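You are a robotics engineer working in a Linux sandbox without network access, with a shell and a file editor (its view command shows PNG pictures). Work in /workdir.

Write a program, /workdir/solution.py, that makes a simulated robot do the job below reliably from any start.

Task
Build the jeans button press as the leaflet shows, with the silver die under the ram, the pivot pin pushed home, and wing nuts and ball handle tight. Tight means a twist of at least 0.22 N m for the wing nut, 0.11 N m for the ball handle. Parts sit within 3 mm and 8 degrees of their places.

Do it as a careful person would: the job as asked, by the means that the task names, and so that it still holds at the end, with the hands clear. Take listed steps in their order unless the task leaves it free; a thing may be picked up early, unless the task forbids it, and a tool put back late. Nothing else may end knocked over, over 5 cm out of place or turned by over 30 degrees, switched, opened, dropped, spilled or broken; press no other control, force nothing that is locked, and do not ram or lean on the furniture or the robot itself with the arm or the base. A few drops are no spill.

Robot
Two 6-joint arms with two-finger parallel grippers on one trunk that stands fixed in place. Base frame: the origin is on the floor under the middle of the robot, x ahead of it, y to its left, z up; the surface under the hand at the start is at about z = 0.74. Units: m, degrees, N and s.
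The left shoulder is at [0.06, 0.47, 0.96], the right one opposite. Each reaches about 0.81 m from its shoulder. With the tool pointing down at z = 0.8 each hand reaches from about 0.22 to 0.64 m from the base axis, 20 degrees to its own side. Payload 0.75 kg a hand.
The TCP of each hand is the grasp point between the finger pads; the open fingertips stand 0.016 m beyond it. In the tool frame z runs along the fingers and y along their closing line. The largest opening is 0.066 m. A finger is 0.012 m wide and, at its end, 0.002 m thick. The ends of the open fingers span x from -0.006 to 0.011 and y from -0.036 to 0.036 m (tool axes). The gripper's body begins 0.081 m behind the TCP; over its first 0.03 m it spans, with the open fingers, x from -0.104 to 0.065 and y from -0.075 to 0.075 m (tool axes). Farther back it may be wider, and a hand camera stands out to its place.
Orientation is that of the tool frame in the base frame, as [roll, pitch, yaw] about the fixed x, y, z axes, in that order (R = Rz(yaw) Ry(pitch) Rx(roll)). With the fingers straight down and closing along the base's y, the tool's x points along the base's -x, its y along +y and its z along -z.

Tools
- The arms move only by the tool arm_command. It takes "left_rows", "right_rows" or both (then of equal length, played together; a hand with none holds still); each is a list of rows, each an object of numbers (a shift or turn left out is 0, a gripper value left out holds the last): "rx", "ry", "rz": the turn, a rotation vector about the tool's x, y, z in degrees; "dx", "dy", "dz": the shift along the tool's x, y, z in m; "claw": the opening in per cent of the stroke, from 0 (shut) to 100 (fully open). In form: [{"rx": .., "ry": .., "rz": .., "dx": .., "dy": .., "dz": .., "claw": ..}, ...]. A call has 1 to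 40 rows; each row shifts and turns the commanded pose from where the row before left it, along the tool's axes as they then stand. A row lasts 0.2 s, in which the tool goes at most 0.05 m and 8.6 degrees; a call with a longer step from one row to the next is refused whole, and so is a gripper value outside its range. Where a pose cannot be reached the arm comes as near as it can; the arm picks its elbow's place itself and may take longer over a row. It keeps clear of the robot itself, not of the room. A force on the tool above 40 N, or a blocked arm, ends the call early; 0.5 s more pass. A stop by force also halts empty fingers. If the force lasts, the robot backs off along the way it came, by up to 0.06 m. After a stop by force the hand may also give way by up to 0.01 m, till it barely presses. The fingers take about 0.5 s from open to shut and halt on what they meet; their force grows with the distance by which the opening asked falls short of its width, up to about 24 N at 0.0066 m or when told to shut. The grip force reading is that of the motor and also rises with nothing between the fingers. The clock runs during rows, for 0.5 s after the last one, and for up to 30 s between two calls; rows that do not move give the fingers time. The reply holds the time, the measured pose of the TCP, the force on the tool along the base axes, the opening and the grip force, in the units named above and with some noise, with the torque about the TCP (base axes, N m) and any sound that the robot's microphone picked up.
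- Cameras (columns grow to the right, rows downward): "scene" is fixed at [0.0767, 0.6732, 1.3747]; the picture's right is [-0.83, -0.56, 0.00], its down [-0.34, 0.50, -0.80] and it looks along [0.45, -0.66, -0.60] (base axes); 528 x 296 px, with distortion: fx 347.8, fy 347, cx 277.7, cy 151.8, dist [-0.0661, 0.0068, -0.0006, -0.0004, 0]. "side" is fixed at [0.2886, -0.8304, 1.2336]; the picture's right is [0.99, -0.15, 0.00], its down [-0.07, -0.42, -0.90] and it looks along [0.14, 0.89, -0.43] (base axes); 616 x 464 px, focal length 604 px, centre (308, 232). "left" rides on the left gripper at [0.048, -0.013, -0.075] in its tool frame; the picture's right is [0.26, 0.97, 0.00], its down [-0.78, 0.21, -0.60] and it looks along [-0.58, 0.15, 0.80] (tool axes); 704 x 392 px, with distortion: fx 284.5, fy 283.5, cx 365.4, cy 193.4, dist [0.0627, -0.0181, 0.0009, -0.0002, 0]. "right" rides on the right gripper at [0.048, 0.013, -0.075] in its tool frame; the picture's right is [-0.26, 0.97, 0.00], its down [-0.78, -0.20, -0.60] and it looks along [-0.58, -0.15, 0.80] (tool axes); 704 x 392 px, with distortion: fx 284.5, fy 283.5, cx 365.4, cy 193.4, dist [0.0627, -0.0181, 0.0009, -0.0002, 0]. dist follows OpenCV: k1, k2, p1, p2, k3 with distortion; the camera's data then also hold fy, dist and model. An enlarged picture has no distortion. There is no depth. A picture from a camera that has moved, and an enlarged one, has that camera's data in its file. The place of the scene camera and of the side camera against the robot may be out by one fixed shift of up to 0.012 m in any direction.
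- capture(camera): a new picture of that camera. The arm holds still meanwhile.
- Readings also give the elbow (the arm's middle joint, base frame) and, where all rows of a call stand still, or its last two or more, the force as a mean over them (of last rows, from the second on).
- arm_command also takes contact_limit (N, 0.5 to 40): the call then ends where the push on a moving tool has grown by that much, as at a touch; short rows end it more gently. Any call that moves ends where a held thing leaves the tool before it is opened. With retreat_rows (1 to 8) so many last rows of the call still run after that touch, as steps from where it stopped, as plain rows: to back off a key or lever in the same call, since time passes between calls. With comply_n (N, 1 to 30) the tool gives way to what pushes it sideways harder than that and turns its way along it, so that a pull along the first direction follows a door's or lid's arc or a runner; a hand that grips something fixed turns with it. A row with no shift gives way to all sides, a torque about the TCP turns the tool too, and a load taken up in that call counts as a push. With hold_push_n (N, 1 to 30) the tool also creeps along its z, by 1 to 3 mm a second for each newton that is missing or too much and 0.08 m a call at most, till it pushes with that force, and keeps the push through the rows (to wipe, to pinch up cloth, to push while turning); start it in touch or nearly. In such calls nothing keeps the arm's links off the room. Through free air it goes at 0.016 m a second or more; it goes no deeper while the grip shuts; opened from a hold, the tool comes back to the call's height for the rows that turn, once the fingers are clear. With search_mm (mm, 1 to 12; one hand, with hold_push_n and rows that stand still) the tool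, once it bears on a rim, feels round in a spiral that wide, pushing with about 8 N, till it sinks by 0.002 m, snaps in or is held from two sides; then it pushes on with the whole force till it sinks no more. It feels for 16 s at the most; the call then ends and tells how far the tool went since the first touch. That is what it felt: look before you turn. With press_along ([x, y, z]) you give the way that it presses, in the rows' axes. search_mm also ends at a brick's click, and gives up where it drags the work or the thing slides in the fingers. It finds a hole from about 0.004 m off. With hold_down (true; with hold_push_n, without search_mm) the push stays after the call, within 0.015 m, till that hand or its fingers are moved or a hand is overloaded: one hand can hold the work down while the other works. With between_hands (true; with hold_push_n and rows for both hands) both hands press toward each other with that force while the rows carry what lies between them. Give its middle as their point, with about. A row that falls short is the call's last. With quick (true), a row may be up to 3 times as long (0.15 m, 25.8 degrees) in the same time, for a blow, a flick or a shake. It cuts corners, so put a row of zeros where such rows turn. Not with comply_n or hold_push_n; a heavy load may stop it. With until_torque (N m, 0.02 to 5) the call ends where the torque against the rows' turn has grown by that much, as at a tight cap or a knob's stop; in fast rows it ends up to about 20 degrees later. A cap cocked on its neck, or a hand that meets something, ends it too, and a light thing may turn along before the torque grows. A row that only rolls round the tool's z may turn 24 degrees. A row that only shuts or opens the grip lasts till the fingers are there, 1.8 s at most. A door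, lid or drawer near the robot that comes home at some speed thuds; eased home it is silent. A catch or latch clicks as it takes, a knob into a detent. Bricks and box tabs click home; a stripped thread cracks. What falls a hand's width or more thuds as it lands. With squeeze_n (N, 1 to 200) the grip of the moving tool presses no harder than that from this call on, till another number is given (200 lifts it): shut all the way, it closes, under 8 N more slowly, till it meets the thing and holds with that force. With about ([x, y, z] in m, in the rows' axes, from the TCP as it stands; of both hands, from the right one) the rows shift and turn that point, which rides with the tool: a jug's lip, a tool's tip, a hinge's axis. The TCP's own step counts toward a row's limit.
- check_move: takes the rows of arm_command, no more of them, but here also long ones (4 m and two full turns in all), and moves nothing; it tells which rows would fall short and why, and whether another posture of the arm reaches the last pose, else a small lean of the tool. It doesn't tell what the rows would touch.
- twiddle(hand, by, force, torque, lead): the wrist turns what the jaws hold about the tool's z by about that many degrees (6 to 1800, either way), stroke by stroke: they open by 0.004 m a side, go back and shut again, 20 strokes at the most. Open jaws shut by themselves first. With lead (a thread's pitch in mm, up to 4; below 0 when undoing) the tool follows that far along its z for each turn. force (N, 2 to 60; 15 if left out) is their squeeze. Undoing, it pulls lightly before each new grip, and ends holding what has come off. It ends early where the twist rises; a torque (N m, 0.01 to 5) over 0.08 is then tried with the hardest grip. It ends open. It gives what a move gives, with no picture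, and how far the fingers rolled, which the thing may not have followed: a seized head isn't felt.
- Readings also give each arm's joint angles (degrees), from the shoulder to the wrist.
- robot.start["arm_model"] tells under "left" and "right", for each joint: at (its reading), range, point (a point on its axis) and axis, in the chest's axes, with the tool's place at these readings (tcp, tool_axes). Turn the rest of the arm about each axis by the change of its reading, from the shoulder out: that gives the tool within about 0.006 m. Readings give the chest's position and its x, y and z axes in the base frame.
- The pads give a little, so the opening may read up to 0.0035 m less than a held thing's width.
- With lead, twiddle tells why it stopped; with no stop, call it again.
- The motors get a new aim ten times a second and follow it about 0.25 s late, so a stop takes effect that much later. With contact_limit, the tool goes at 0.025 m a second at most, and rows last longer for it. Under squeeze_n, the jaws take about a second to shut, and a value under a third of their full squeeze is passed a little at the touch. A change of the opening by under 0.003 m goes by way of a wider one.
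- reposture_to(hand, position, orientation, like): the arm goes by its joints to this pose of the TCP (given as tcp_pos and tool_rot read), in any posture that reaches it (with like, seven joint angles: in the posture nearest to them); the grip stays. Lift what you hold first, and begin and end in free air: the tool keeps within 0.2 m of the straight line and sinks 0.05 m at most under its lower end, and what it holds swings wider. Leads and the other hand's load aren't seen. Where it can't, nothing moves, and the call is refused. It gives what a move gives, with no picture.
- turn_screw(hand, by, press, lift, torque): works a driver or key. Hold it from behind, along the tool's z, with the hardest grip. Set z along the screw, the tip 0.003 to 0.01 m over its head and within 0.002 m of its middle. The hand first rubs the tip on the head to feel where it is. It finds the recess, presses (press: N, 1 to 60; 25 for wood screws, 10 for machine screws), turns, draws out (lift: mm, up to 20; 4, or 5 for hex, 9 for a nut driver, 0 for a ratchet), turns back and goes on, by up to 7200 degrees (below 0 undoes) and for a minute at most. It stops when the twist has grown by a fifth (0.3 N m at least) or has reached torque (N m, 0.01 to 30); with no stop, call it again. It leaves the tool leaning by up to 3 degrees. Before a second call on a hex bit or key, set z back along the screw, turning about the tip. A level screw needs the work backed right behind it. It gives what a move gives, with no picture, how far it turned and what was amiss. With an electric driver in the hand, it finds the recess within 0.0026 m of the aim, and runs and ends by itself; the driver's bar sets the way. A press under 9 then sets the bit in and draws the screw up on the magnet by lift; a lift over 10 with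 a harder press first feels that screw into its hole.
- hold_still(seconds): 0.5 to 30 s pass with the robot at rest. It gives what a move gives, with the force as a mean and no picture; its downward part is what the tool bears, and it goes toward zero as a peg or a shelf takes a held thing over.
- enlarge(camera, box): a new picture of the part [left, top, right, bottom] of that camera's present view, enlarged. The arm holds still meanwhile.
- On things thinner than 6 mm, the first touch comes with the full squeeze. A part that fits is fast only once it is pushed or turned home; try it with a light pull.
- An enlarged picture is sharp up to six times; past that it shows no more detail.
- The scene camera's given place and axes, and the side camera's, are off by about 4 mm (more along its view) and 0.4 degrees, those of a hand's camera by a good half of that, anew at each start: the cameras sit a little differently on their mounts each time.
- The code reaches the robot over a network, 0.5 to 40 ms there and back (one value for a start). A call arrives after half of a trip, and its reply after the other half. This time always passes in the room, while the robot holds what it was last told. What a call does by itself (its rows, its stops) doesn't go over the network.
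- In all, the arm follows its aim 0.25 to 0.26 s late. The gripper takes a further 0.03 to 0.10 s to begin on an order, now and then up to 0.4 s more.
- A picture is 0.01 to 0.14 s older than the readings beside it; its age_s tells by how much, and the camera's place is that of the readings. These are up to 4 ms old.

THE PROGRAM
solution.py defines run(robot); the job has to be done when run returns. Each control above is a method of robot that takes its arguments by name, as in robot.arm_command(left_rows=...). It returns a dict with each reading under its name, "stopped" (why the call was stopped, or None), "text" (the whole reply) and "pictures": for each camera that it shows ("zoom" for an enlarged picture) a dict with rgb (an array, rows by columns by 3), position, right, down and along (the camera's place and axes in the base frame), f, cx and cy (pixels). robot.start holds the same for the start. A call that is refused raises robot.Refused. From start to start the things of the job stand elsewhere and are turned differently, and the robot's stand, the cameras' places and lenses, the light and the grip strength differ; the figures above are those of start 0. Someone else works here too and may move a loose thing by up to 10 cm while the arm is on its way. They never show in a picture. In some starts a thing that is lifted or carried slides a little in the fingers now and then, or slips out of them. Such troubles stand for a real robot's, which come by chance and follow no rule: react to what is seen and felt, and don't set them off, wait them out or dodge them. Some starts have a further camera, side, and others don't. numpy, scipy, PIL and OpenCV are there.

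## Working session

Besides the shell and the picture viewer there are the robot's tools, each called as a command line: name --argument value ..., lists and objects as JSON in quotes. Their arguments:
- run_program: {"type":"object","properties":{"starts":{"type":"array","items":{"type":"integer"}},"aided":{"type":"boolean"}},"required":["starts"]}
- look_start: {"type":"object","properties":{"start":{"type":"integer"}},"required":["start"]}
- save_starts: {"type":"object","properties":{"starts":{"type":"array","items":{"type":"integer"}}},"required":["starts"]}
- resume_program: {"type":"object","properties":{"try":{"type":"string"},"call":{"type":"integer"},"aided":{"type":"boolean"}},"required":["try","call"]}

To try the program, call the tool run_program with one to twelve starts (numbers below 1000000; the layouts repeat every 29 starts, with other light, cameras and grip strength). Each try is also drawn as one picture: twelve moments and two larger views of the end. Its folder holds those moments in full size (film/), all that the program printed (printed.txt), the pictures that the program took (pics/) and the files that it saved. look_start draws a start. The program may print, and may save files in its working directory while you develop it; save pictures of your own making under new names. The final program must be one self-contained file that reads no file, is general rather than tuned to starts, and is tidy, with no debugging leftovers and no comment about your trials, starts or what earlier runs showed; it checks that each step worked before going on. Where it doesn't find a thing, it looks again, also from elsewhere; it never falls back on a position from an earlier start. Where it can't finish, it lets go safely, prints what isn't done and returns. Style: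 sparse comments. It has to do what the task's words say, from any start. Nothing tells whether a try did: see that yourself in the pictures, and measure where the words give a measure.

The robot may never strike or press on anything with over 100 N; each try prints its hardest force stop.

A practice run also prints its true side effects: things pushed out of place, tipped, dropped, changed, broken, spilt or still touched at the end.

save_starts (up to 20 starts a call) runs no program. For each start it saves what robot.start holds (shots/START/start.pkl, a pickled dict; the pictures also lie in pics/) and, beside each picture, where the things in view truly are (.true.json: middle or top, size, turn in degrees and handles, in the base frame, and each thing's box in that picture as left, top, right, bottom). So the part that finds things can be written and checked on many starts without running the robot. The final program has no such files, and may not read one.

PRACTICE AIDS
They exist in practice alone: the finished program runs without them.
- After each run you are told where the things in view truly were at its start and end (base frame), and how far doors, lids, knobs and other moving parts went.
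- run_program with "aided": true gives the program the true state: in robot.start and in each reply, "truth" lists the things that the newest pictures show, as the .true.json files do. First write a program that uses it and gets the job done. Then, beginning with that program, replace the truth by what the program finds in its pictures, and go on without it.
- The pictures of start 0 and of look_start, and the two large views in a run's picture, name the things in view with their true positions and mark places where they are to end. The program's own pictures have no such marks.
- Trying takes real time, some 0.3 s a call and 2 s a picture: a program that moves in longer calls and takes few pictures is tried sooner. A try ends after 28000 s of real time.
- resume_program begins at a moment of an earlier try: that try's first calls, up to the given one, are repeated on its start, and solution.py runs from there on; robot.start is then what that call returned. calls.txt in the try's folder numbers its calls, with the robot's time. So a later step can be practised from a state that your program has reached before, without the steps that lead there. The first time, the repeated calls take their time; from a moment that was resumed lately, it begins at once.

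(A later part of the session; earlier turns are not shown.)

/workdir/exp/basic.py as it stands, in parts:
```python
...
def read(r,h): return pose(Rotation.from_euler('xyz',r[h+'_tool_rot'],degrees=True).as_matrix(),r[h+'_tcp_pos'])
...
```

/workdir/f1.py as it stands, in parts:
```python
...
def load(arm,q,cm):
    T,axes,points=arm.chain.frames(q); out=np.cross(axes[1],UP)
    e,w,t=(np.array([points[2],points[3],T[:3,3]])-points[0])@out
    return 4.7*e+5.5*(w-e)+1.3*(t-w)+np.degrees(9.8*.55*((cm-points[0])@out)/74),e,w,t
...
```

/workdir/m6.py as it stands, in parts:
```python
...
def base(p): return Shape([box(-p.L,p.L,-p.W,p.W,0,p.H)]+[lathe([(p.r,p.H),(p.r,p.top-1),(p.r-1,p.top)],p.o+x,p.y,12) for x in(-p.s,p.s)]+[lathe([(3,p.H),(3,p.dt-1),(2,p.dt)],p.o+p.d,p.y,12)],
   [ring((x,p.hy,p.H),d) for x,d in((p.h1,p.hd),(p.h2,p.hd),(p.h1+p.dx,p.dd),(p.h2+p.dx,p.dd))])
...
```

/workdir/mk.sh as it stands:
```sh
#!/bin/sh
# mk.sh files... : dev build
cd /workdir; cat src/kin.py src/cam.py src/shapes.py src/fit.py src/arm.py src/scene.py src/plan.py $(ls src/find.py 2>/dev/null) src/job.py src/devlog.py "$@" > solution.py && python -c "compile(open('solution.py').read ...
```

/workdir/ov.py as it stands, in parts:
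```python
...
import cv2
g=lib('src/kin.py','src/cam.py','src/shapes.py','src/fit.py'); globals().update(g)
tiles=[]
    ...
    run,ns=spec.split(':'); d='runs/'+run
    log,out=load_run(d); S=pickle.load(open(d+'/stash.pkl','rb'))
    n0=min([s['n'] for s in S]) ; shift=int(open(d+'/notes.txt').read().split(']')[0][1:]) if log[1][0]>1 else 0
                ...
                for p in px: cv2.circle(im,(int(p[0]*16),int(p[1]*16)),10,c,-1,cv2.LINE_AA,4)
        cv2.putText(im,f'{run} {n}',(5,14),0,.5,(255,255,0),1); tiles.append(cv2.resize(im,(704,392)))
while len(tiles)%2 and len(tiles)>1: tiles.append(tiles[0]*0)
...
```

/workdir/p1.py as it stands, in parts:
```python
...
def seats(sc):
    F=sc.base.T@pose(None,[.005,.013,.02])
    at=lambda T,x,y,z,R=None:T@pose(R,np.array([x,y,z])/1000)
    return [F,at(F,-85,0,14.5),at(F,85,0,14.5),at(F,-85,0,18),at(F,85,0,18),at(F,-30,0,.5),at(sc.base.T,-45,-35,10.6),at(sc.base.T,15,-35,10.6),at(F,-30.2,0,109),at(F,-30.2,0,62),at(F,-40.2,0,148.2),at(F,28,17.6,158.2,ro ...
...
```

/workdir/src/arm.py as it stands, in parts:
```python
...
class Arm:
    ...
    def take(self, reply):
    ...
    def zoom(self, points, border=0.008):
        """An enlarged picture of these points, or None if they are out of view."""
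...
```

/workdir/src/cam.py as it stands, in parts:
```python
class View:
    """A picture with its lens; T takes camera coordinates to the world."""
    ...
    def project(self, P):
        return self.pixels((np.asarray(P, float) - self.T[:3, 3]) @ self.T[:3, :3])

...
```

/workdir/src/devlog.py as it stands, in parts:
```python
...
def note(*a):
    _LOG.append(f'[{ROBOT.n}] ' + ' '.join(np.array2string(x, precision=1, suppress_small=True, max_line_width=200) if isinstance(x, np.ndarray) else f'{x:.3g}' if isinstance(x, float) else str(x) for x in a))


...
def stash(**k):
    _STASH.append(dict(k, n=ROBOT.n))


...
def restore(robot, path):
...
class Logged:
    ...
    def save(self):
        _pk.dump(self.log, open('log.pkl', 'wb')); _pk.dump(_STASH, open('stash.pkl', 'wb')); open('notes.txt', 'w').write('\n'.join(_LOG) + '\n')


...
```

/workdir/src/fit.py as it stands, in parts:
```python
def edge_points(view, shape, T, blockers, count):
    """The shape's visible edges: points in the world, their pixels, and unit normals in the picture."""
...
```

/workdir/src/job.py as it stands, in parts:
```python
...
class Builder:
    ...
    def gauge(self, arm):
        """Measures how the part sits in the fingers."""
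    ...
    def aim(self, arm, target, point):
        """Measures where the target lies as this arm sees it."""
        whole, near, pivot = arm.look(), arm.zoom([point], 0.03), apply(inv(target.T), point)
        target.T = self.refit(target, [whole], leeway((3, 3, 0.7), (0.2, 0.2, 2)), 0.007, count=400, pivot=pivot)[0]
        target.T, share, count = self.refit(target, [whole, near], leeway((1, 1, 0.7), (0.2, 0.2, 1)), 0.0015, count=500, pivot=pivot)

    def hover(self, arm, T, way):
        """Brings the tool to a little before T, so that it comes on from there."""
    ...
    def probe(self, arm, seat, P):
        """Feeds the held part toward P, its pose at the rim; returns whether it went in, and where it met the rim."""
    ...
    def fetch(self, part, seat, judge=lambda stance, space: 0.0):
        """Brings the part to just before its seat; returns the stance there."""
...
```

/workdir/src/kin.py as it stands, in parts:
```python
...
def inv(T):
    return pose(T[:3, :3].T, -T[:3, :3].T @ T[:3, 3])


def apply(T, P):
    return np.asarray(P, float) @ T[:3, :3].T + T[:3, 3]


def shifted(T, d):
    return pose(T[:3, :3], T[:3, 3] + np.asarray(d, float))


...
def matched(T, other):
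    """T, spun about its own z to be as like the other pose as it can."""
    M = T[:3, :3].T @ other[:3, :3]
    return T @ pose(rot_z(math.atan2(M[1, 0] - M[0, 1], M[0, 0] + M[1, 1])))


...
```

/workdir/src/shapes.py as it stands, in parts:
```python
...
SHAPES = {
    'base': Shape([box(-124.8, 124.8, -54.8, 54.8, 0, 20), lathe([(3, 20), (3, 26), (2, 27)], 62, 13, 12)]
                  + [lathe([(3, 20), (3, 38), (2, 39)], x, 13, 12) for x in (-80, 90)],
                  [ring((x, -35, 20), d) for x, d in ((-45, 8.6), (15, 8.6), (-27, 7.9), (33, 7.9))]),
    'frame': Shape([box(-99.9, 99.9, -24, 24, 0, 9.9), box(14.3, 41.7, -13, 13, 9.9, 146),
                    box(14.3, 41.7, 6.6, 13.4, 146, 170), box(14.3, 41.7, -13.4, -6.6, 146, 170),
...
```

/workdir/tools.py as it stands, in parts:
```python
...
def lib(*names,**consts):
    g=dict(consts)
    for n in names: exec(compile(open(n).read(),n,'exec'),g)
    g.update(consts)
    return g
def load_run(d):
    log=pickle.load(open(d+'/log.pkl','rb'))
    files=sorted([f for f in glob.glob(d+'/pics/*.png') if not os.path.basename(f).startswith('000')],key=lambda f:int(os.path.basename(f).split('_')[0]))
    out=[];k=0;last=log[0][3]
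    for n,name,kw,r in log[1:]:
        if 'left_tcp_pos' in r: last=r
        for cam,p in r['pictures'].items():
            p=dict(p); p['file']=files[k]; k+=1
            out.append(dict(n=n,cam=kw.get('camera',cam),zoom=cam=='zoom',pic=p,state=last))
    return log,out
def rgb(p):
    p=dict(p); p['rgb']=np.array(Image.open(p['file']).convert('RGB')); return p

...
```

```bash
cd /workdir && for s in 2 7; do echo == $s; sed -n '/=====/,$p' runs/021_start$s/notes.txt | grep -v reach | cut -c1-260 | head -26; done
```

```text
== 2
[44] ===== frame
[44] plan frame right ((22, 0, 134), (0, 1, 0)) 40 1 2.99 True
[44] go right 1 [ 35.4  17.7 101.2 -48.   41.8 -99.3]
[47]   fit frame [ 0.5 -0.4  0.1] [-0.1 -0.2 -0.7] 0.724 161
[54]   width 26.7 of 26 off [ 0.2 -0.6  0. ]
[55] go right 70 [ 39.2  45.1  53.7  34.   57.3 116.5]
[58]   gauge frame [ 1.  -0.4 -1.1] [ 0.2  0.2 -0.2] 0.716 3
[60]   fit base [0.9 0.2 0.9] [ 0.1  0.  -0. ] 0.914 150
[60]   fit base [ 0.  -0.   0.3] [0.1 0.  0. ] 0.909 194
[65]   probe 5.9/0.6 5.9/0.5 6.1/0.5 6.1/0.5 met [4.4 4.4 0. ] turn [-0.8  0.3  0.3]
[68]   gauge frame [ 0.1 -0.   0. ] [ 0.1 -0.6  0.1] 0.735 3
[70]   fit base [ 0.1 -0.1  0.2] [ 0.  0. -0.] 0.926 146
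[70]   fit base [ 0. -0.  0.] [ 0. -0. -0.] 0.928 183
[75]   probe 5.7/0.2 5.4/0.1 5.5/0.1 5.5/0.2 met [4.6 3.  0. ] turn [-0.6  0.2  0.1]
[78]   gauge frame [ 0.  -0.   0.1] [ 0.  -0.5  0.1] 0.771 3
[80]   fit base [ 0.2  0.1 -0.2] [ 0. -0.  0.] 0.926 142
[80]   fit base [-0. -0. -0.] [ 0. -0. -0.] 0.932 176
[85]   probe 5.6/0.7 5.6/0.5 5.7/0.6 5.6/0.6 met [5.  2.9 0. ] turn [-0.7  0.3  0.1]
[88]   gauge frame [0.1 0.  0.1] [-0.  -0.6  0.1] 0.749 3
[90]   fit base [-0.1  0.   0.2] [ 0.  0. -0.] 0.937 134
[90]   fit base [-0. -0.  0.] [ 0.  0. -0.] 0.928 171
[95]   probe 5.5/0.2 5.2/0.2 5.3/0.1 5.4/0.1 met [4.4 3.2 0. ] turn [-0.6  0.3  0.1]
[98]   gauge frame [ 0. -0.  0.] [-0.  -0.5  0.1] 0.771 3
[100]   fit base [-0.1 -0.2 -0.1] [-0. -0. -0.] 0.94 132
[100]   fit base [-0. -0. -0.] [ 0. -0. -0.] 0.936 167
[105]   probe 4.7/0.6 5.8/0.6 6.3/0.3 6.4/0.3 met [3.6 5.5 0. ] turn [-1.1  0.1  0.2]
== 7
[44] ===== frame
[44] plan frame right ((22, 0, 134), (0, 1, 0)) 40 -1 3.17 True
[44] go right 1 [ 52.3  16.1 102.9 -44.8  62.7 105.1]
[47]   fit frame [0.2 0.3 0.2] [ 0.  -0.1 -0.6] 0.701 76
[52]   width 26.8 of 26 off [-0.5  0.3 -0.3]
[53] go right 50 [ 45.8  45.5  52.4  33.4  55.5 -55.1]
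[56]   gauge frame [-0.2  0.   0.2] [0.  0.1 0.5] 0.672 3
[57]   fit base [-0.7  2.1  0.2] [ 0.  0. -0.] 0.954 33
[57]   fit base [0. 0. 0.] [0. 0. 0.] 0.939 42
[62]   probe 8.2/0.4 9.1/0.5 9.0/0.5 9.0/0.5 met [8.  4.5 0. ] turn [-0.9  0.3  0.8]
[65]   gauge frame [-0.2 -0.   0.1] [-0.2  0.7  0.1] 0.651 3
[66]   fit base [ 0.1 -0.1 -0. ] [-0.  0.  0.] 0.975 34
[66]   fit base [ 0. -0. -0.] [0. 0. 0.] 0.954 44
[71]   probe 6.2/0.5 7.6/0.5 7.6/0.5 7.6/0.5 met [5.7 5.3 0. ] turn [-1.1  0.1  0.5]
[74]   gauge frame [-0.1  0.   0. ] [-0.1  0.9 -0. ] 0.653 3
[75]   fit base [0.  0.1 0. ] [ 0. -0.  0.] 0.97 33
[75]   fit base [0. 0. 0.] [ 0. -0.  0.] 0.965 41
[80]   probe 6.2/0.4 6.2/0.3 6.2/0.4 6.8/0.4 met [5.5 4.2 0. ] turn [-0.8  0.2  0.6]
[83]   gauge frame [-0.1  0.   0. ] [0.  0.8 0.1] 0.684 3
[84]   fit base [-0.  0.  0.] [ 0.   0.  -0.1] 0.959 32
[84]   fit base [-0. -0.  0.] [ 0.  0. -0.] 0.937 42
[89]   probe 4.5/0.5 5.5/0.4 6.1/0.3 6.9/0.4 met [4.2 5.6 0. ] turn [-0.9 -0.   0.7]
[92]   gauge frame [-0.2 -0.   0. ] [-0.1  0.8 -0. ] 0.713 3
[93]   fit base [ 0.1 -0.3 -0. ] [-0. -0.  0.] 0.943 29
[93]   fit base [ 0. -0. -0.] [-0.  0.  0.] 0.94 37
[98]   probe 5.3/0.6 5.5/0.5 5.5/0.5 5.5/0.5 met [4.3 3.6 0. ] turn [-0.7  0.2  0.5]
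```

```bash
cd /workdir && for s in 0 13; do echo == $s; sed -n '/=====/,$p' runs/021_start$s/notes.txt | grep -vE "reach|fit base|  File|    [a-zA-Z~]" | cut -c1-260 | head -60; done
```

```text
== 0
[44] ===== frame
[44] plan frame right ((28, 0, 134), (1, 0, 0)) 20 1 1.66 True
[44] go right 1 [ 21.7  37.3  59.1  10.7 101.5  21.5]
[47]   fit frame [-0.4  1.1  0.4] [-0.  -0.1 -0.4] 0.813 167
[54]   width 27.8 of 27.4 off [-1.   1.1 -1.1]
[55] go right 51 [  48.2   43.3   49.9  -12.4   73.4 -128.7]
[58]   gauge frame [ 0.1 -0.5 -1. ] [0.3 0.7 0.2] 0.777 3
[76]   probe 3.3/7.4T 0.9/5.5T 1.0/4.7T 1.2/3.1T 1.3/3.2T 1.3/3.4T 0.4/4.0 1.5/3.9T 0.7/1.8T 0.7/-0.1 0.4/-1.0 0.4/-1.4 0.7/-1.9 0.9/-2.3 0.9/-2.5 1.0/-2.9 met [-0.1  0.1  0. ] turn [ 0.3 -0.2 -0. ]
[86]   press 1.5/16.1 1.1/15.5 1.8/13.8 2.1/7.5 1.6/6.6 1.9/4.0 2.0/3.8 1.4/3.0 1.4/2.6 1.5/2.4 1.4/2.1 turn [ 0.4 -0.4  1. ]
[87]   let go [ 1.2 -0.4  0.3]
[89]   fit frame [-0.1  0.5 -0.2] [ 0.1  0.1 -0.6] 0.775 167
[89] checkpoint 0
[89] ===== washer
[89] plan washer left ((0, 0, 1), (0, 1, 0)) 20 1 1.11 True
[89] go right 1 [-18.7 -34.9 123.2   3.2  91.   -1.1]
[91] go left 1 [-61.8  51.8  59.1  10.7  87.7  28.3]
[94]   fit washer [-0.1  0.3  0.7] [ 0.  -0.  -0.1] 0.907 260
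[106]   width 16.7 of 18 off [ 0.3 -0.3 -0.3]
[107] go left 3 [ -38.    50.3   60.8  -17.4   58.6 -117.4]
[109]   gauge washer [ 0.7 -0.3 -0.1] [-0.2 -1.4 -0. ] 0.909 3
[124]   probe 2.2/10.3T 0.8/10.9 1.1/9.9 1.1/8.5T 0.1/7.0 0.2/5.9 0.4/5.5 1.4/1.0 0.1/0.7 0.3/-1.1 0.2/-1.8 0.2/-1.9 0.5/-3.3 met [ 0.3 -0.1 -0. ] turn [-0.  -0.6 -1. ]
[125]   press 0.7/1.3 0.5/-1.3 turn [-0.  -0.5 -0.6]
[126]   let go [ 0.3 -0.4 -0.1]
[128]   fit washer [0.4 0.3 0.8] [-0.1  0.3  0. ] 0.981 247
[128] checkpoint 1
[128] ===== washer
[128] plan washer right ((0, 0, 1), (0, 1, 0)) 10 1 1.05 True
[128] go left 1 [ 15.3 -34.2 122.9   1.3  92.1   0.2]
[129] go right 2 [ 58.7  42.5  74.6   9.4  53.8 145.9]
[132]   fit washer [0.5 0.6 0.3] [-0.1  0.  -0.6] 0.867 260
[139]   width 16.7 of 18 off [ 1.  -0.3 -0.1]
[140] go right 3 [ 37.   43.3  72.2   7.8  54.6 155.2]
[142]   gauge washer [ 1.9 -0.4 -0.3] [ 0.5 -0.6  0.1] 0.762 3
[155]   probe 4.0/8.1T 1.5/6.6T 1.3/6.1T 1.2/3.7T 1.2/4.2T 0.2/3.3 0.1/1.8 0.3/0.6 0.6/0.3 0.7/0.2 0.7/0.2 met [ 0.3  0.7 -0. ] turn [0.  0.4 0.2]
[158]   gauge washer [-0.  -0.   0.1] [ 0.3 -0.   0.1] 0.762 3
[179]   probe 1.8/10.7T 0.6/9.9 0.8/8.4 0.9/7.8 1.3/6.2T 1.4/3.9T 0.9/3.9T 0.8/3.8T 1.6/4.0T 0.9/3.8T 0.8/3.3T 1.2/3.0T 0.2/3.2 0.3/2.9 0.6/1.2 1.5/0.6 1.5/0.4 1.4/0.3 1.5/0.2 met [ 1.2  1.  -0. ] turn [-0.6  0.1  0.4]
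[182]   gauge washer [-0.4 -0.1  0.6] [ 0.2 -1.4  0.1] 0.739 3
[204]   probe 2.8/8.8T 1.8/9.0T 0.8/9.5 1.1/9.6 0.9/8.5 0.9/6.9 1.3/6.5T 1.0/5.2T 0.9/5.0T 0.7/4.7T 0.8/4.0T 1.3/2.7T 0.4/3.7 0.5/3.6 0.6/1.3 1.3/0.9 1.4/-0.5 1.4/-0.7 1.5/-0.7 1.6/-0.8 met [ 1.1  0.8 -0. ] turn [ 0.1  0.3 -0.9]
[207]   gauge washer [ 0.   0.  -0.1] [ 0.1 -0.1  0.1] 0.779 3
[230]   probe 1.3/9.9T 1.7/10.5T 0.9/10.5 0.5/9.8 0.5/9.5 0.9/7.7 0.8/6.6 0.7/5.6 0.9/3.8T 1.1/3.3T 1.8/2.4T 1.9/2.4T 1.2/3.2T 0.8/3.1T 0.5/2.8 0.6/2.2 1.6/0.5 1.6/0.5 1.5/0.5 1.4/0.5 met [-1.1 -0.6  0. ] turn [ 0.2 -0.9 -0.7]
[233]   gauge washer [ 0.1  0.  -0.2] [0.1 0.7 0.1] 0.749 3
[246]   probe 4.2/8.8T 1.2/7.2T 0.6/6.8 0.5/3.6 0.7/2.9T 0.6/1.7T 0.3/1.5 0.6/0.8 0.6/0.7 0.4/0.7 0.3/0.7 met [-0.  -0.2  0. ] turn [ 1.  -0.6 -0.2]
[249]   gauge washer [-0.2 -0.   0.2] [ 0.  -0.2  0.1] 0.739 3
[265]   probe 2.3/6.9T 0.8/6.4 0.9/4.5T 1.0/4.0T 1.2/2.2T 1.2/2.2T 1.4/2.0T 0.3/2.1 1.5/1.8T 0.9/0.6 0.4/-0.5 0.4/-0.6 0.4/-0.6 0.4/-0.7 met [ 0.2  0.  -0. ] turn [0.1 0.3 0.2]
[268]   gauge washer [ 0.1  0.  -0.1] [0.  0.3 0.1] 0.773 3
[295]   probe 3.0/7.0T 1.0/6.6T 0.7/6.8 1.1/6.9T 0.6/6.9 0.7/6.7 0.7/6.5 0.5/6.1 0.7/5.5 0.7/5.2 0.7/5.0 0.7/4.8 0.7/4.6T 0.4/4.4 0.5/4.2 0.5/4.0 0.4/3.7 0.4/3.4 0.4/3.3 0.9/1.9 0.8/1.7 0.7/0.3 0.7/0.2 0.7/0.2 0.6/0.2 met [-0.5 -0.2  0. ] turn [-0.1 -0.5  0.1]
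[298]   gauge washer [ 0.1  0.  -0.2] [0.1 0.6 0.1] 0.769 3
[310]   probe 5.3/7.1T 0.6/7.1 1.3/5.2T 0.5/4.8 0.5/3.2 0.5/1.8 0.7/0.8 0.7/0.7 0.7/0.7 0.6/0.7 met [-0.4 -0.1  0. ] turn [ 0.9 -1.   0.4]
[312] Traceback (most recent call last):
<run_path>.Setback: the washer does not go in

[312] cpu 14.6 clock 324
== 13
[44] ===== frame
[44] plan frame right ((28, 0, 134), (1, 0, 0)) 30 1 1.05 True
[44] go right 1 [  11.    14.   101.4  -11.6   36.1 -157. ]
[47]   fit frame [0.7 0.  0.4] [0.1 0.2 0.1] 0.602 170
[53]   width 27.9 of 27.4 off [0.3 0.2 1. ]
[54] go right 27 [  44.3   26.1   83.5  -27.2   51.4 -119.6]
[56]   gauge frame [1.8 0.2 0.5] [-0.  -0.1  0. ] 0.726 3
[63]   probe 13.4/0.6 13.4/0.6 13.4/0.6 13.3/0.6 met [10.1  9.  -0. ] turn [-0.7  1.5 -0.5]
[66]   gauge frame [0.1 0.  0.1] [ 0.1 -0.8 -0.1] 0.746 3
[73]   probe 8.1/-1.0 8.1/-1.0 8.1/-1.0 8.1/-1.0 met [ 6.1  4.9 -0. ] turn [-0.5  0.6  0.1]
[76]   gauge frame [0. 0. 0.] [ 0.  -0.3 -0. ] 0.741 3
[83]   probe 6.5/-0.8 7.3/-1.0 7.8/-1.0 7.8/-1.0 met [ 5.   3.8 -0. ] turn [-0.3  0.8  0.1]
[86]   gauge frame [0.1 0.  0. ] [ 0.1 -0.4  0.1] 0.705 3
[93]   probe 6.5/-1.2 6.7/-1.3 6.8/-1.5 6.9/-1.6 met [ 4.5  4.2 -0. ] turn [-0.4  0.5  0. ]
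[96]   gauge frame [ 0.  0. -0.] [ 0.1 -0.2 -0. ] 0.708 3
[103]   probe 4.8/-0.5 5.0/-0.7 5.0/-0.8 5.1/-0.9 met [ 3.5  3.3 -0. ] turn [-0.3  0.3 -0. ]
[106]   gauge frame [ 0. -0.  0.] [ 0.  -0.   0.1] 0.704 3
[114]   probe 4.4/0.1 5.5/-0.7 5.7/-1.0 5.8/-0.9 6.0/-0.9 met [ 5.3  2.  -0. ] turn [-0.4  0.4  0.2]
[117]   gauge frame [0. 0. 0.] [ 0.  -0.2 -0. ] 0.725 3
[125]   probe 3.8/1.0 3.8/-0.7 3.9/-0.8 4.0/-0.9 4.2/-1.0 met [ 3.2  2.3 -0. ] turn [-0.2  0.3  0.3]
[128]   gauge frame [ 0. -0. -0.] [ 0.1 -0.2 -0. ] 0.711 3
[137]   probe 4.1/3.0T 0.9/-0.3 1.1/-1.4 1.1/-2.3 1.2/-2.5 1.1/-4.2 met [ 0.7 -0.6 -0. ] turn [ 0.7 -0.5 -0.2]
[143]   press 2.6/14.8 2.4/11.0 2.6/7.0 2.7/4.7 2.4/4.6 2.2/4.5 2.0/4.6 turn [ 0.7 -0.3  2.6]
[144]   let go [ 1.  -0.9  0.1]
[146]   fit frame [-0.2 -0.1 -0.7] [ 0.2 -0.  -0.6] 0.624 139
[146] checkpoint 0
[146] ===== silver die
[146] plan silver die right ((0, 0, 19.5), (0, 1, 0)) 50 1 1.59 True
[146] go right 1 [ 62.   36.1 108.1  52.6 -19.5 145.2]
[150]   fit silver die [ 0.1  2.1 -0.8] [-0.2  0.2 -0.6] 0.693 189
[156]   width 20.6 of 22 off [-0.2 -0.4 -0. ]
[157] go right 3 [ 54.7  41.4  91.2 -74.9  40.9 -64.5]
[160]   gauge silver die [ 5.2 -0.1  0.5] [ 1.  23.6  0.8] 0.767 111
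[162]   fit frame [-0.3  0.5 -0.5] [-0.1 -0.1  0. ] 0.411 84
[162]   fit frame [ 0.3 -0.  -0.5] [ 0.  -0.1 -0. ] 0.483 144
[183]   probe 2.7/8.7T 1.2/8.2T 0.9/8.5 0.8/8.6 0.5/7.3 0.7/7.1 0.6/6.2 1.1/6.2T 0.4/4.1 0.4/4.1 0.4/3.9 0.5/3.7 0.7/3.6T 0.8/3.4T 0.8/3.2T 0.7/3.1T 0.6/2.9 0.7/0.5 0.7/0.4 0.6/0.3 0.6/0.3 met [-0.4 -0.2 -0. ] turn [ 0.3 -1.   0.8]
[186]   gauge silver die [0. 0. 0.] [0. 0. 0.] 0 111
[186] Traceback (most recent call last):
<run_path>.Setback: the silver die cannot be made out in the fingers

[186] cpu 11 clock 241
```

```bash
cd /workdir && grep "fit base" runs/021_start0/notes.txt | sed -n '3,10p'; python ov.py 021_start0:109,111,142,144,143 021_start13:150,160,186
```

```text
[111]   fit base [-0.5 -0.7  0.1] [0. 0. 0.] 0.955 80
[111]   fit base [ 0.   0.  -0.1] [0. 0. 0.] 0.959 134
[144]   fit base [0.1 1.5 0.1] [-0.  0. -0.] 0.972 84
[144]   fit base [-0.   0.1  0. ] [-0. -0.  0.] 0.971 149
[160]   fit base [ 0.2 -0.3 -0.1] [-0.  0. -0.] 0.972 81
[160]   fit base [-0.   0.  -0.1] [0. 0. 0.] 0.963 140
[184]   fit base [-0.1  0.3  0. ] [0. 0. 0.] 0.968 83
[184]   fit base [-0.   0.1 -0.1] [0. 0. 0.] 0.971 141
```

View /workdir/tmp/ov.png

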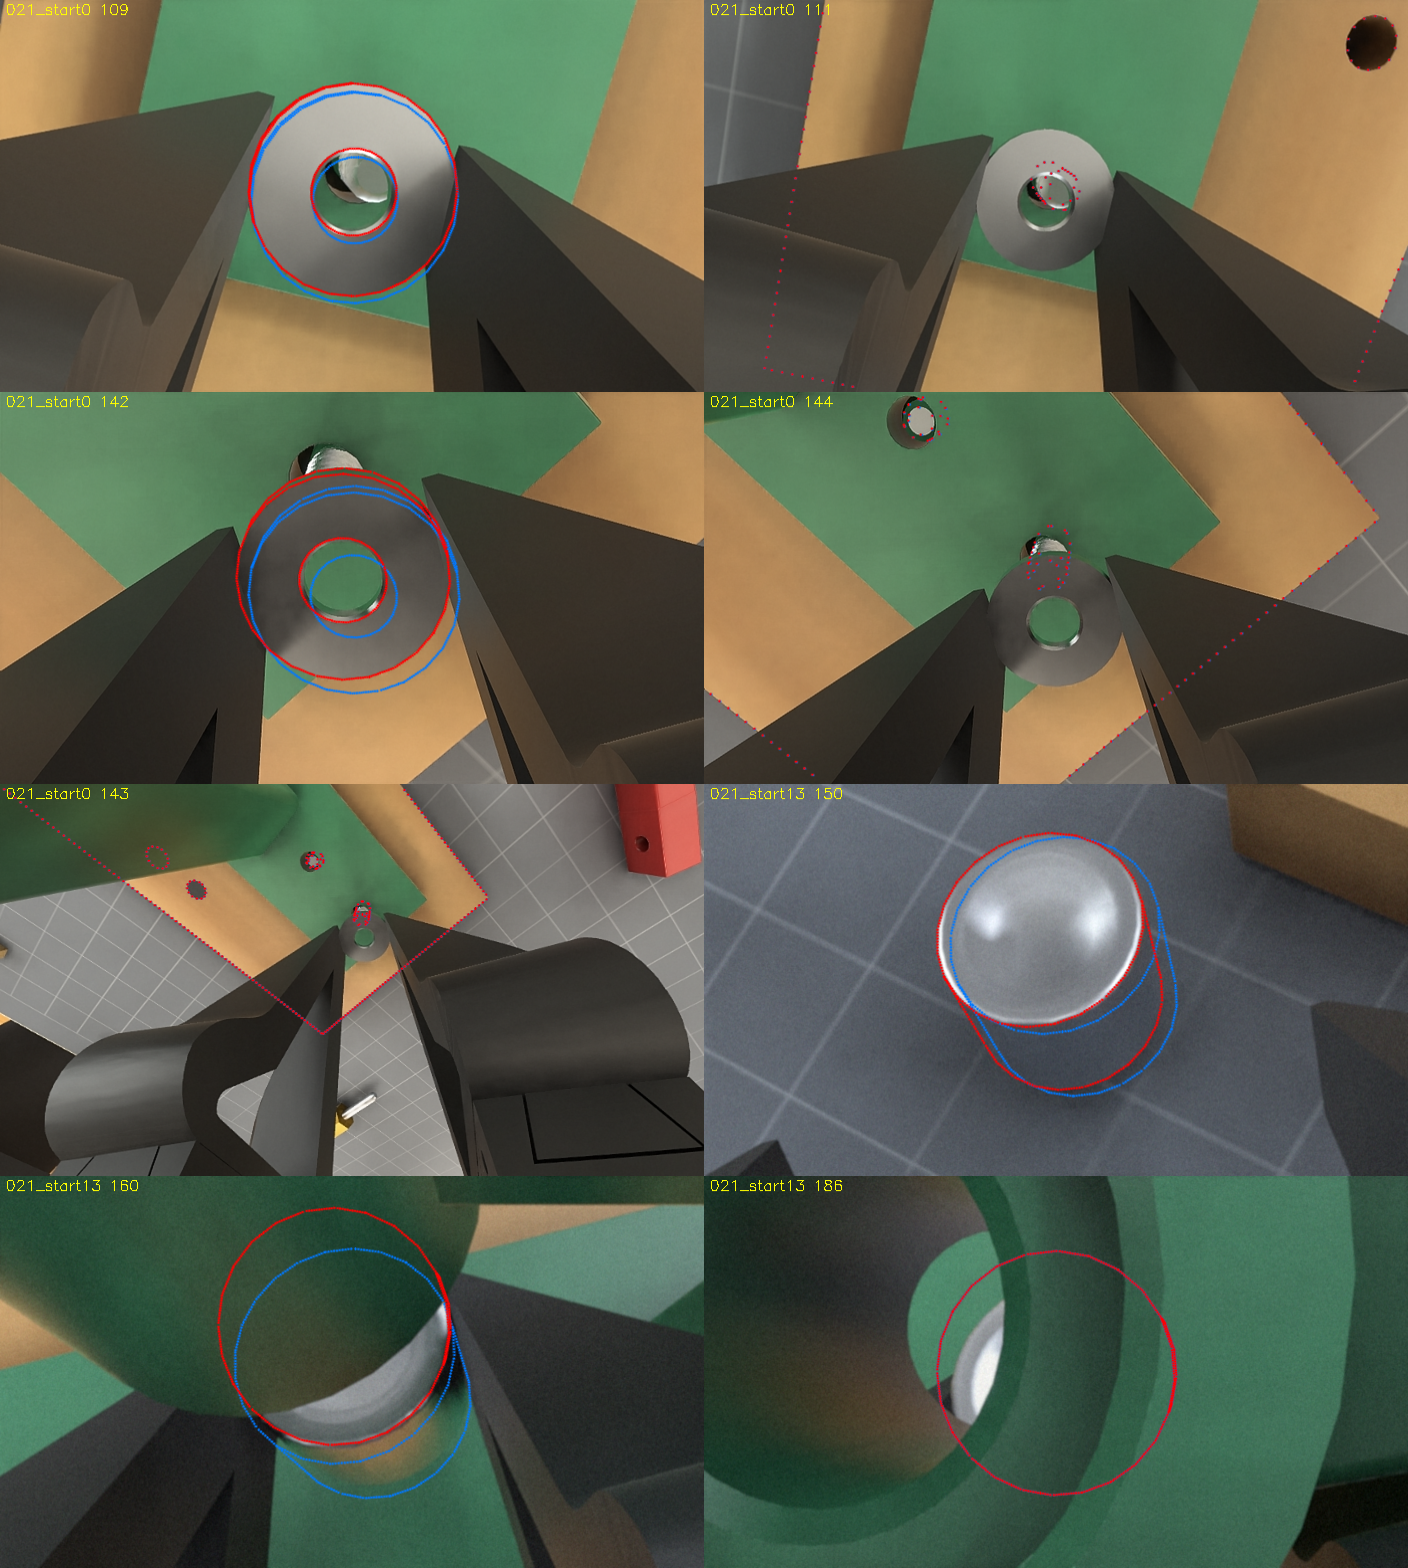

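```bash
cd /workdir && cat > ov2.py <<'EOF'
"""ov2.py run:n,n kind x y z size_mm : crops round a point of the fitted part, with its edges"""
from tools import *
import cv2
g=lib('src/kin.py','src/cam.py','src/shapes.py','src/fit.py'); globals().update(g)
kind=sys.argv[1]; p=np.array(list(map(float,sys.argv[2:5])))/1e3; size=float(sys.argv[5])/1e3; tiles=[]
for spec in sys.argv[6:]:
    run,ns=spec.split(':'); d='runs/'+run
    log,out=load_run(d); S=pickle.load(open(d+'/stash.pkl','rb'))
    for n in map(int,ns.split(',')):
        o=[o for o in out if o['n']==n][0]; v=View(rgb(o['pic']))
        s,v.T=[(s,T) for s in S for T,m in s.get('views',[]) if m==n and s['kind']==kind][-1]
        P=apply(s['T'],p); c=v.project(P); k=350/(size*v.f[0]/np.linalg.norm(P-v.T[:3,3]))
        M=np.array([[k,0,175-k*c[0]],[0,k,175-k*c[1]]]); im=cv2.warpAffine(v.rgb,M,(350,350),flags=cv2.INTER_CUBIC)
        _,px,_=edge_points(v,SHAPES[kind],s['T'],[],4000)
        for q in px@M[:,:2].T+M[:,2]: cv2.circle(im,(int(q[0]*16),int(q[1]*16)),14,(255,0,0),-1,cv2.LINE_AA,4)
        cv2.putText(im,f'{run} {n}',(5,14),0,.5,(255,255,0),1); tiles.append(im)
while len(tiles)%4 and len(tiles)>4: tiles.append(tiles[0]*0)
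Image.fromarray(np.vstack([np.hstack(tiles[i:i+4]) for i in range(0,len(tiles),4)])).save('tmp/ov.png')
EOF
python ov2.py base 88 13 35 30 021_start0:144,160,184,209,60 021_start13:58,68 021_start2:60
```

```text
(no output)
```

View /workdir/tmp/ov.png

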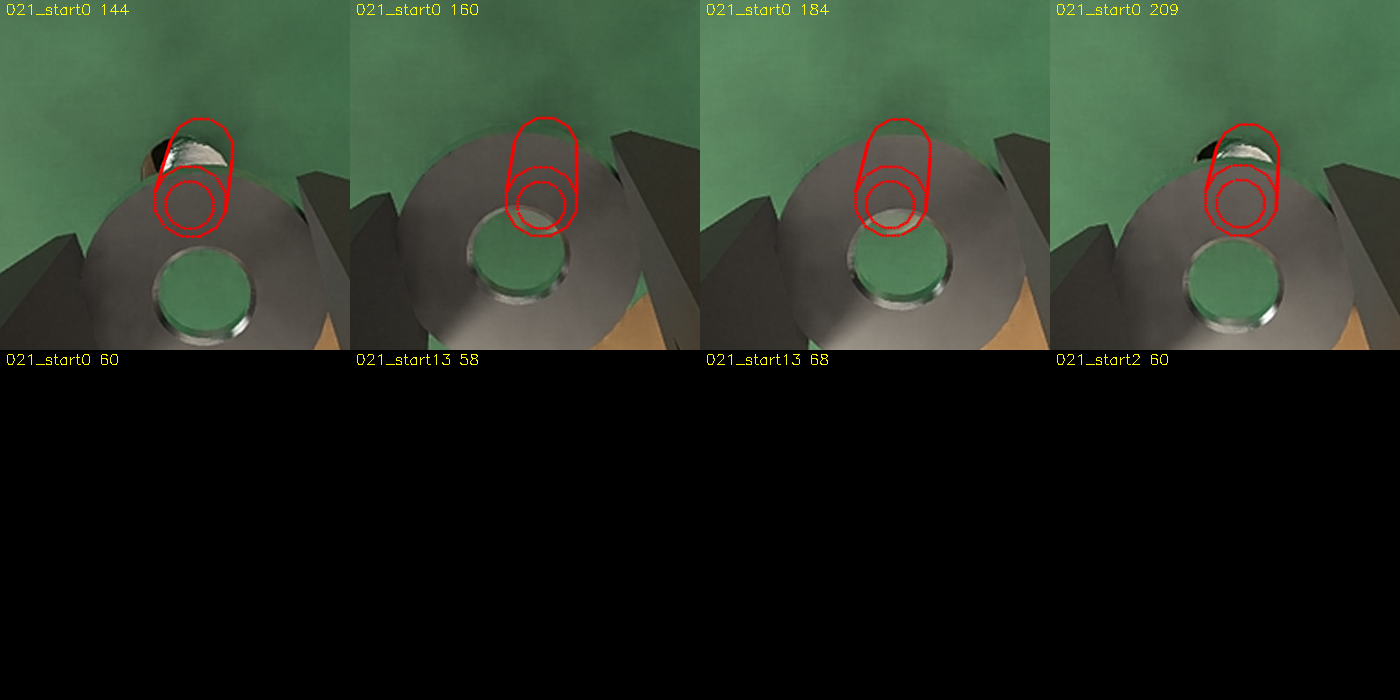

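```bash
cd /workdir && cat > exp/e18.py <<'EOF'


def main(robot):
    now = robot.start
    b = restore(robot, '/workdir/runs/021_start0/state_1.pkl'); sc = b.scene
    for a in b.arms: a.take(now)
    seat = b.seats[2]; part = sc.parts[2]
    put = b.fetch(part, seat); arm = put.hold.arm; way = seat.way
    b.gauge(arm); b.aim(arm, seat.target, apply(seat.P, seat.lead) - way * seat.depth)
    for off in [(0, 0), (0, 0), (.7, 0), (-.7, 0), (0, .7), (0, -.7), (1, 1), (-1, -1), (-1, 1), (1, -1), (0, 0), (0, 0)]:
        P = matched(seat.P, arm.tool @ arm.held[1]); off = np.r_[off, 0] / 1000
        inside, met = b.probe(arm, seat, shifted(P, off - way * seat.depth))
        v = arm.zoom([apply(P, (0, 0, seat.depth))], 0.012)
        stash(kind='base', T0=sc.base.T, T=sc.base.T, views=[(v.T, v.n)], W=v.tool @ arm.held[1])
        note('OFF', (off + met) * 1e3, inside, 'now', ((arm.tool @ arm.held[1])[:3, 3] - apply(P, (0, 0, seat.depth))) * 1e3)
        b.hover(arm, shifted(P, -way * (seat.depth + 0.004)) @ inv(arm.held[1]), way)
        b.gauge(arm)
EOF
./mk.sh exp/aided.py exp/e18.py
```

```text
(no output)
```

resume_program --try "runs/021_start0" --call 128 --aided true

```text
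start 0: the program ran to its end; ended at 380 s after 256 calls; force stops 0; side effects: press washer1 is still touched; picture: runs/022_start0/film.png
truly, at the start (base frame, m): press frame middle [0.456, -0.292, 0.831], turned 91.0 degrees; washer middle [0.322, 0.075, 0.755], turned -90.0 degrees; washer middle [0.322, 0.025, 0.755], turned -90.0 degrees; button die middle [0.568, 0.231, 0.759], turned 135.0 degrees; rivet die middle [0.408, 0.153, 0.759], turned 6.0 degrees; eyelet die middle [0.286, -0.073, 0.759], turned -98.0 degrees; return spring middle [0.535, 0.317, 0.759], turned 120.0 degrees; press ram middle [0.35, 0.357, 0.783], turned 77.0 degrees; press lever middle [0.614, -0.109, 0.756], turned -105.0 degrees; pivot pin middle [0.378, -0.21, 0.754], turned -90.0 degrees; wing nut middle [0.329, 0.139, 0.755], turned 107.0 degrees; wing nut middle [0.581, 0.037, 0.755], turned 42.0 degrees; ball handle middle [0.613, -0.348, 0.763], turned 122.0 degrees; press base middle [0.479, -0.02, 0.765], turned -90.0 degrees; grey project board middle [0.482, -0.02, 0.758], turned -90.0 degrees
truly, at the end (base frame, m): press frame middle [0.492, -0.024, 0.851], turned -91.0 degrees; washer middle [0.492, 0.06, 0.777], turned 90.0 degrees; washer middle [0.492, -0.111, 0.8], turned -121.0 degrees; button die middle [0.568, 0.231, 0.759], turned 135.0 degrees; rivet die middle [0.408, 0.153, 0.759], turned 6.0 degrees; eyelet die middle [0.286, -0.073, 0.759], turned -98.0 degrees; return spring middle [0.535, 0.317, 0.759], turned 120.0 degrees; press ram middle [0.35, 0.357, 0.783], turned 77.0 degrees; press lever middle [0.614, -0.109, 0.756], turned -105.0 degrees; pivot pin middle [0.378, -0.21, 0.754], turned -90.0 degrees; wing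 nut middle [0.329, 0.139, 0.755], turned 107.0 degrees; wing nut middle [0.581, 0.037, 0.755], turned 42.0 degrees; ball handle middle [0.613, -0.348, 0.763], turned 122.0 degrees; press base middle [0.479, -0.02, 0.765], turned -90.0 degrees; grey project board middle [0.482, -0.02, 0.758], turned -90.0 degrees; button press leaflet middle [0.815, 0.003, 0.873], turned -91.0 degrees
```

```bash
cd /workdir && grep -E "OFF|probe" runs/022_start0/notes.txt | sed -E 's/probe .* (([^ ]+ ){5})met/\1 met/' | cut -c1-170; python ov2.py base 90 13 39 14 022_start0:$(grep OFF runs/022_start0/notes.txt | sed -E 's/\[([0-9]+)\].*/\1/' | paste -sd,)
```

```text
[155]   0.4/1.2 0.2/0.3 0.4/0.1 0.3/0.1 0.3/0.1  met [ 0.2  0.2 -0. ] turn [-0.   0.2  1.1]
[156] OFF [ 0.2  0.2 -0. ] False now [0.2 0.2 0.1]
[177]   0.3/2.1 0.1/1.0 0.2/0.9 0.3/0.6 0.3/0.6  met [ 0.2 -0.2 -0. ] turn [-0.4  0.1  0.1]
[178] OFF [ 0.2 -0.2 -0. ] False now [ 0.2 -0.2  0.6]
[200]   0.5/1.3 0.4/0.1 0.5/0.1 0.5/-0.0 0.6/-0.1  met [-0.1  0.6  0. ] turn [ 0.3 -0.2  0.8]
[201] OFF [0.6 0.6 0. ] False now [ 0.6  0.6 -0.1]
[217]   1.0/0.6 2.2/0.2 1.8/-1.8 1.8/-2.3 2.0/-2.7  met [ 1.7  1.4 -0. ] turn [ 0.1 -0.1  0.4]
[218] OFF [ 1.   1.4 -0. ] True now [ 0.3  0.7 -2.7]
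[231]   0.7/1.0 0.8/-0.6 0.7/-2.0 0.8/-2.3 1.3/-3.6  met [0.  0.6 0. ] turn [ 0.2  0.1 -0.9]
[232] OFF [0.  1.3 0. ] True now [-0.1  1.  -3.6]
[255]   0.3/2.1 0.3/1.6 0.4/1.3 0.4/1.1 0.4/0.8  met [ 0.4 -0.2 -0. ] turn [-0.2  0.1 -1. ]
[256] OFF [ 0.4 -0.9 -0. ] False now [ 0.4 -0.9  0.8]
[286]   0.7/0.5 0.7/0.1 0.7/-0.1 0.7/-0.2 0.7/-0.4  met [-0.7 -0.5  0. ] turn [-0.2 -0.3  0. ]
[287] OFF [0.3 0.5 0. ] False now [ 0.3  0.5 -0.4]
[302]   0.3/1.6 0.3/0.5 0.2/0.5 0.0/0.4 0.1/0.4  met [ 0.1  0.1 -0. ] turn [-0.2  0.1  0.4]
[303] OFF [-0.9 -0.9 -0. ] False now [-0.9 -0.9  0.4]
[319]   0.1/2.9 0.0/1.6 0.1/1.2 0.4/1.2 0.3/0.9  met [ 0.1 -0.1 -0. ] turn [-0.1  0.3  0.6]
[320] OFF [-0.9  0.9 -0. ] False now [-0.9  0.8  0.9]
[336]   0.2/2.1 0.0/0.5 0.0/0.5 0.2/0.4 0.3/0.4  met [ 0.3  0.3 -0. ] turn [ 0.5 -0.4  0.3]
[337] OFF [ 1.3 -0.7 -0. ] False now [ 1.3 -0.7  0.4]
[364]   0.8/1.4 0.9/0.3 0.9/0.3 0.8/0.2 0.8/0.1  met [-0.7  0.4  0. ] turn [ 0.3 -0.5  0.7]
[365] OFF [-0.7  0.4  0. ] False now [-0.7  0.4  0.1]
[380]   0.6/1.0 0.5/0.4 0.5/0.2 0.5/0.1 0.5/0.0  met [-0.3  0.5  0. ] turn [ 0.5 -0.7 -0.3]
[381] OFF [-0.3  0.5  0. ] False now [-0.3  0.5  0. ]
```

View /workdir/tmp/ov.png

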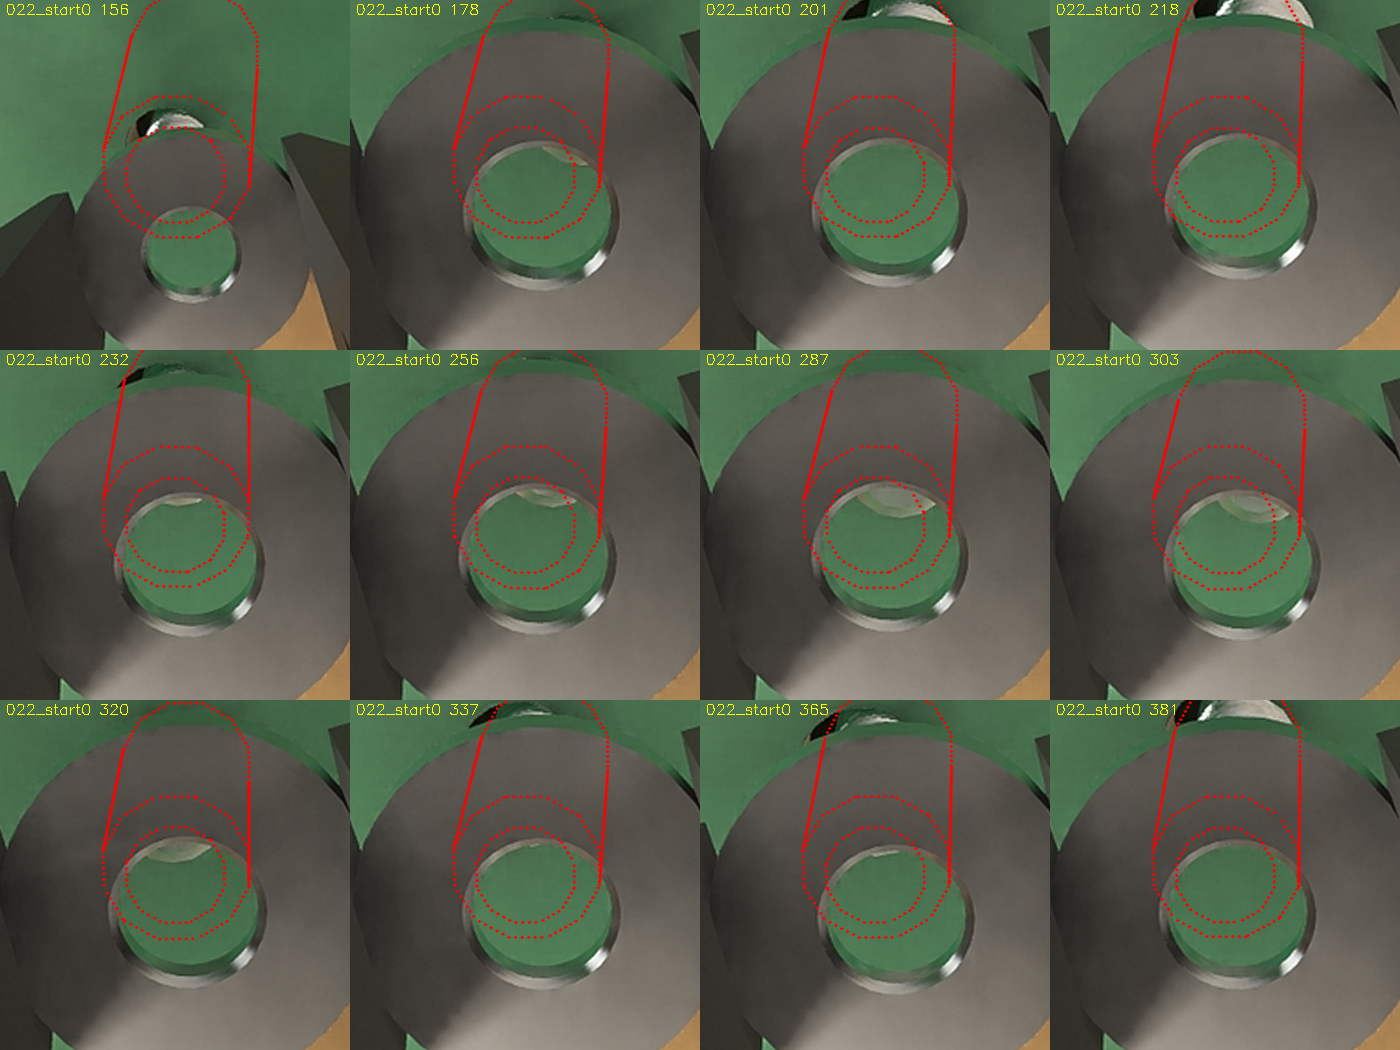

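```bash
cd /workdir && ls runs/022_start0/pics | grep png | head -50 | paste -sd' '; ls runs/022_start0/pics | grep -c png; python - <<'EOF'
import pickle
log=pickle.load(open('runs/022_start0/log.pkl','rb'))
print([(n,list(r['pictures'])) for n,name,kw,r in log if r['pictures']][:8], sum(len(r['pictures']) for n,name,kw,r in log[1:]))
EOF
```

```text
151_zoom.png 156_zoom.png 167_zoom.png 168_right.png 169_zoom.png 182_zoom.png 186_zoom.png 206_zoom.png 209_zoom.png 230_zoom.png 233_zoom.png 248_zoom.png 251_zoom.png 263_zoom.png 266_zoom.png 288_zoom.png 291_zoom.png 321_zoom.png 324_zoom.png 337_zoom.png 341_zoom.png 355_zoom.png 358_zoom.png 373_zoom.png 376_zoom.png 402_zoom.png 405_zoom.png 419_zoom.png 422_zoom.png
29
[(0, ['zoom']), (132, ['zoom']), (141, ['zoom']), (142, ['right']), (143, ['zoom']), (156, ['zoom']), (159, ['zoom']), (178, ['zoom'])] 28
```

```bash
cd /workdir && python - <<'EOF'
s=open('tools.py').read()
s=s.replace("    out=[];k=0;last","    files=files[len(files)-sum(len(e[3]['pictures']) for e in log[1:]):]\n    out=[];k=0;last")
open('tools.py','w').write(s)
EOF
python ov2.py base 90 13 39 14 022_start0:$(grep OFF runs/022_start0/notes.txt | sed -E 's/\[([0-9]+)\].*/\1/' | paste -sd,)
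```

```text
(no output)
```

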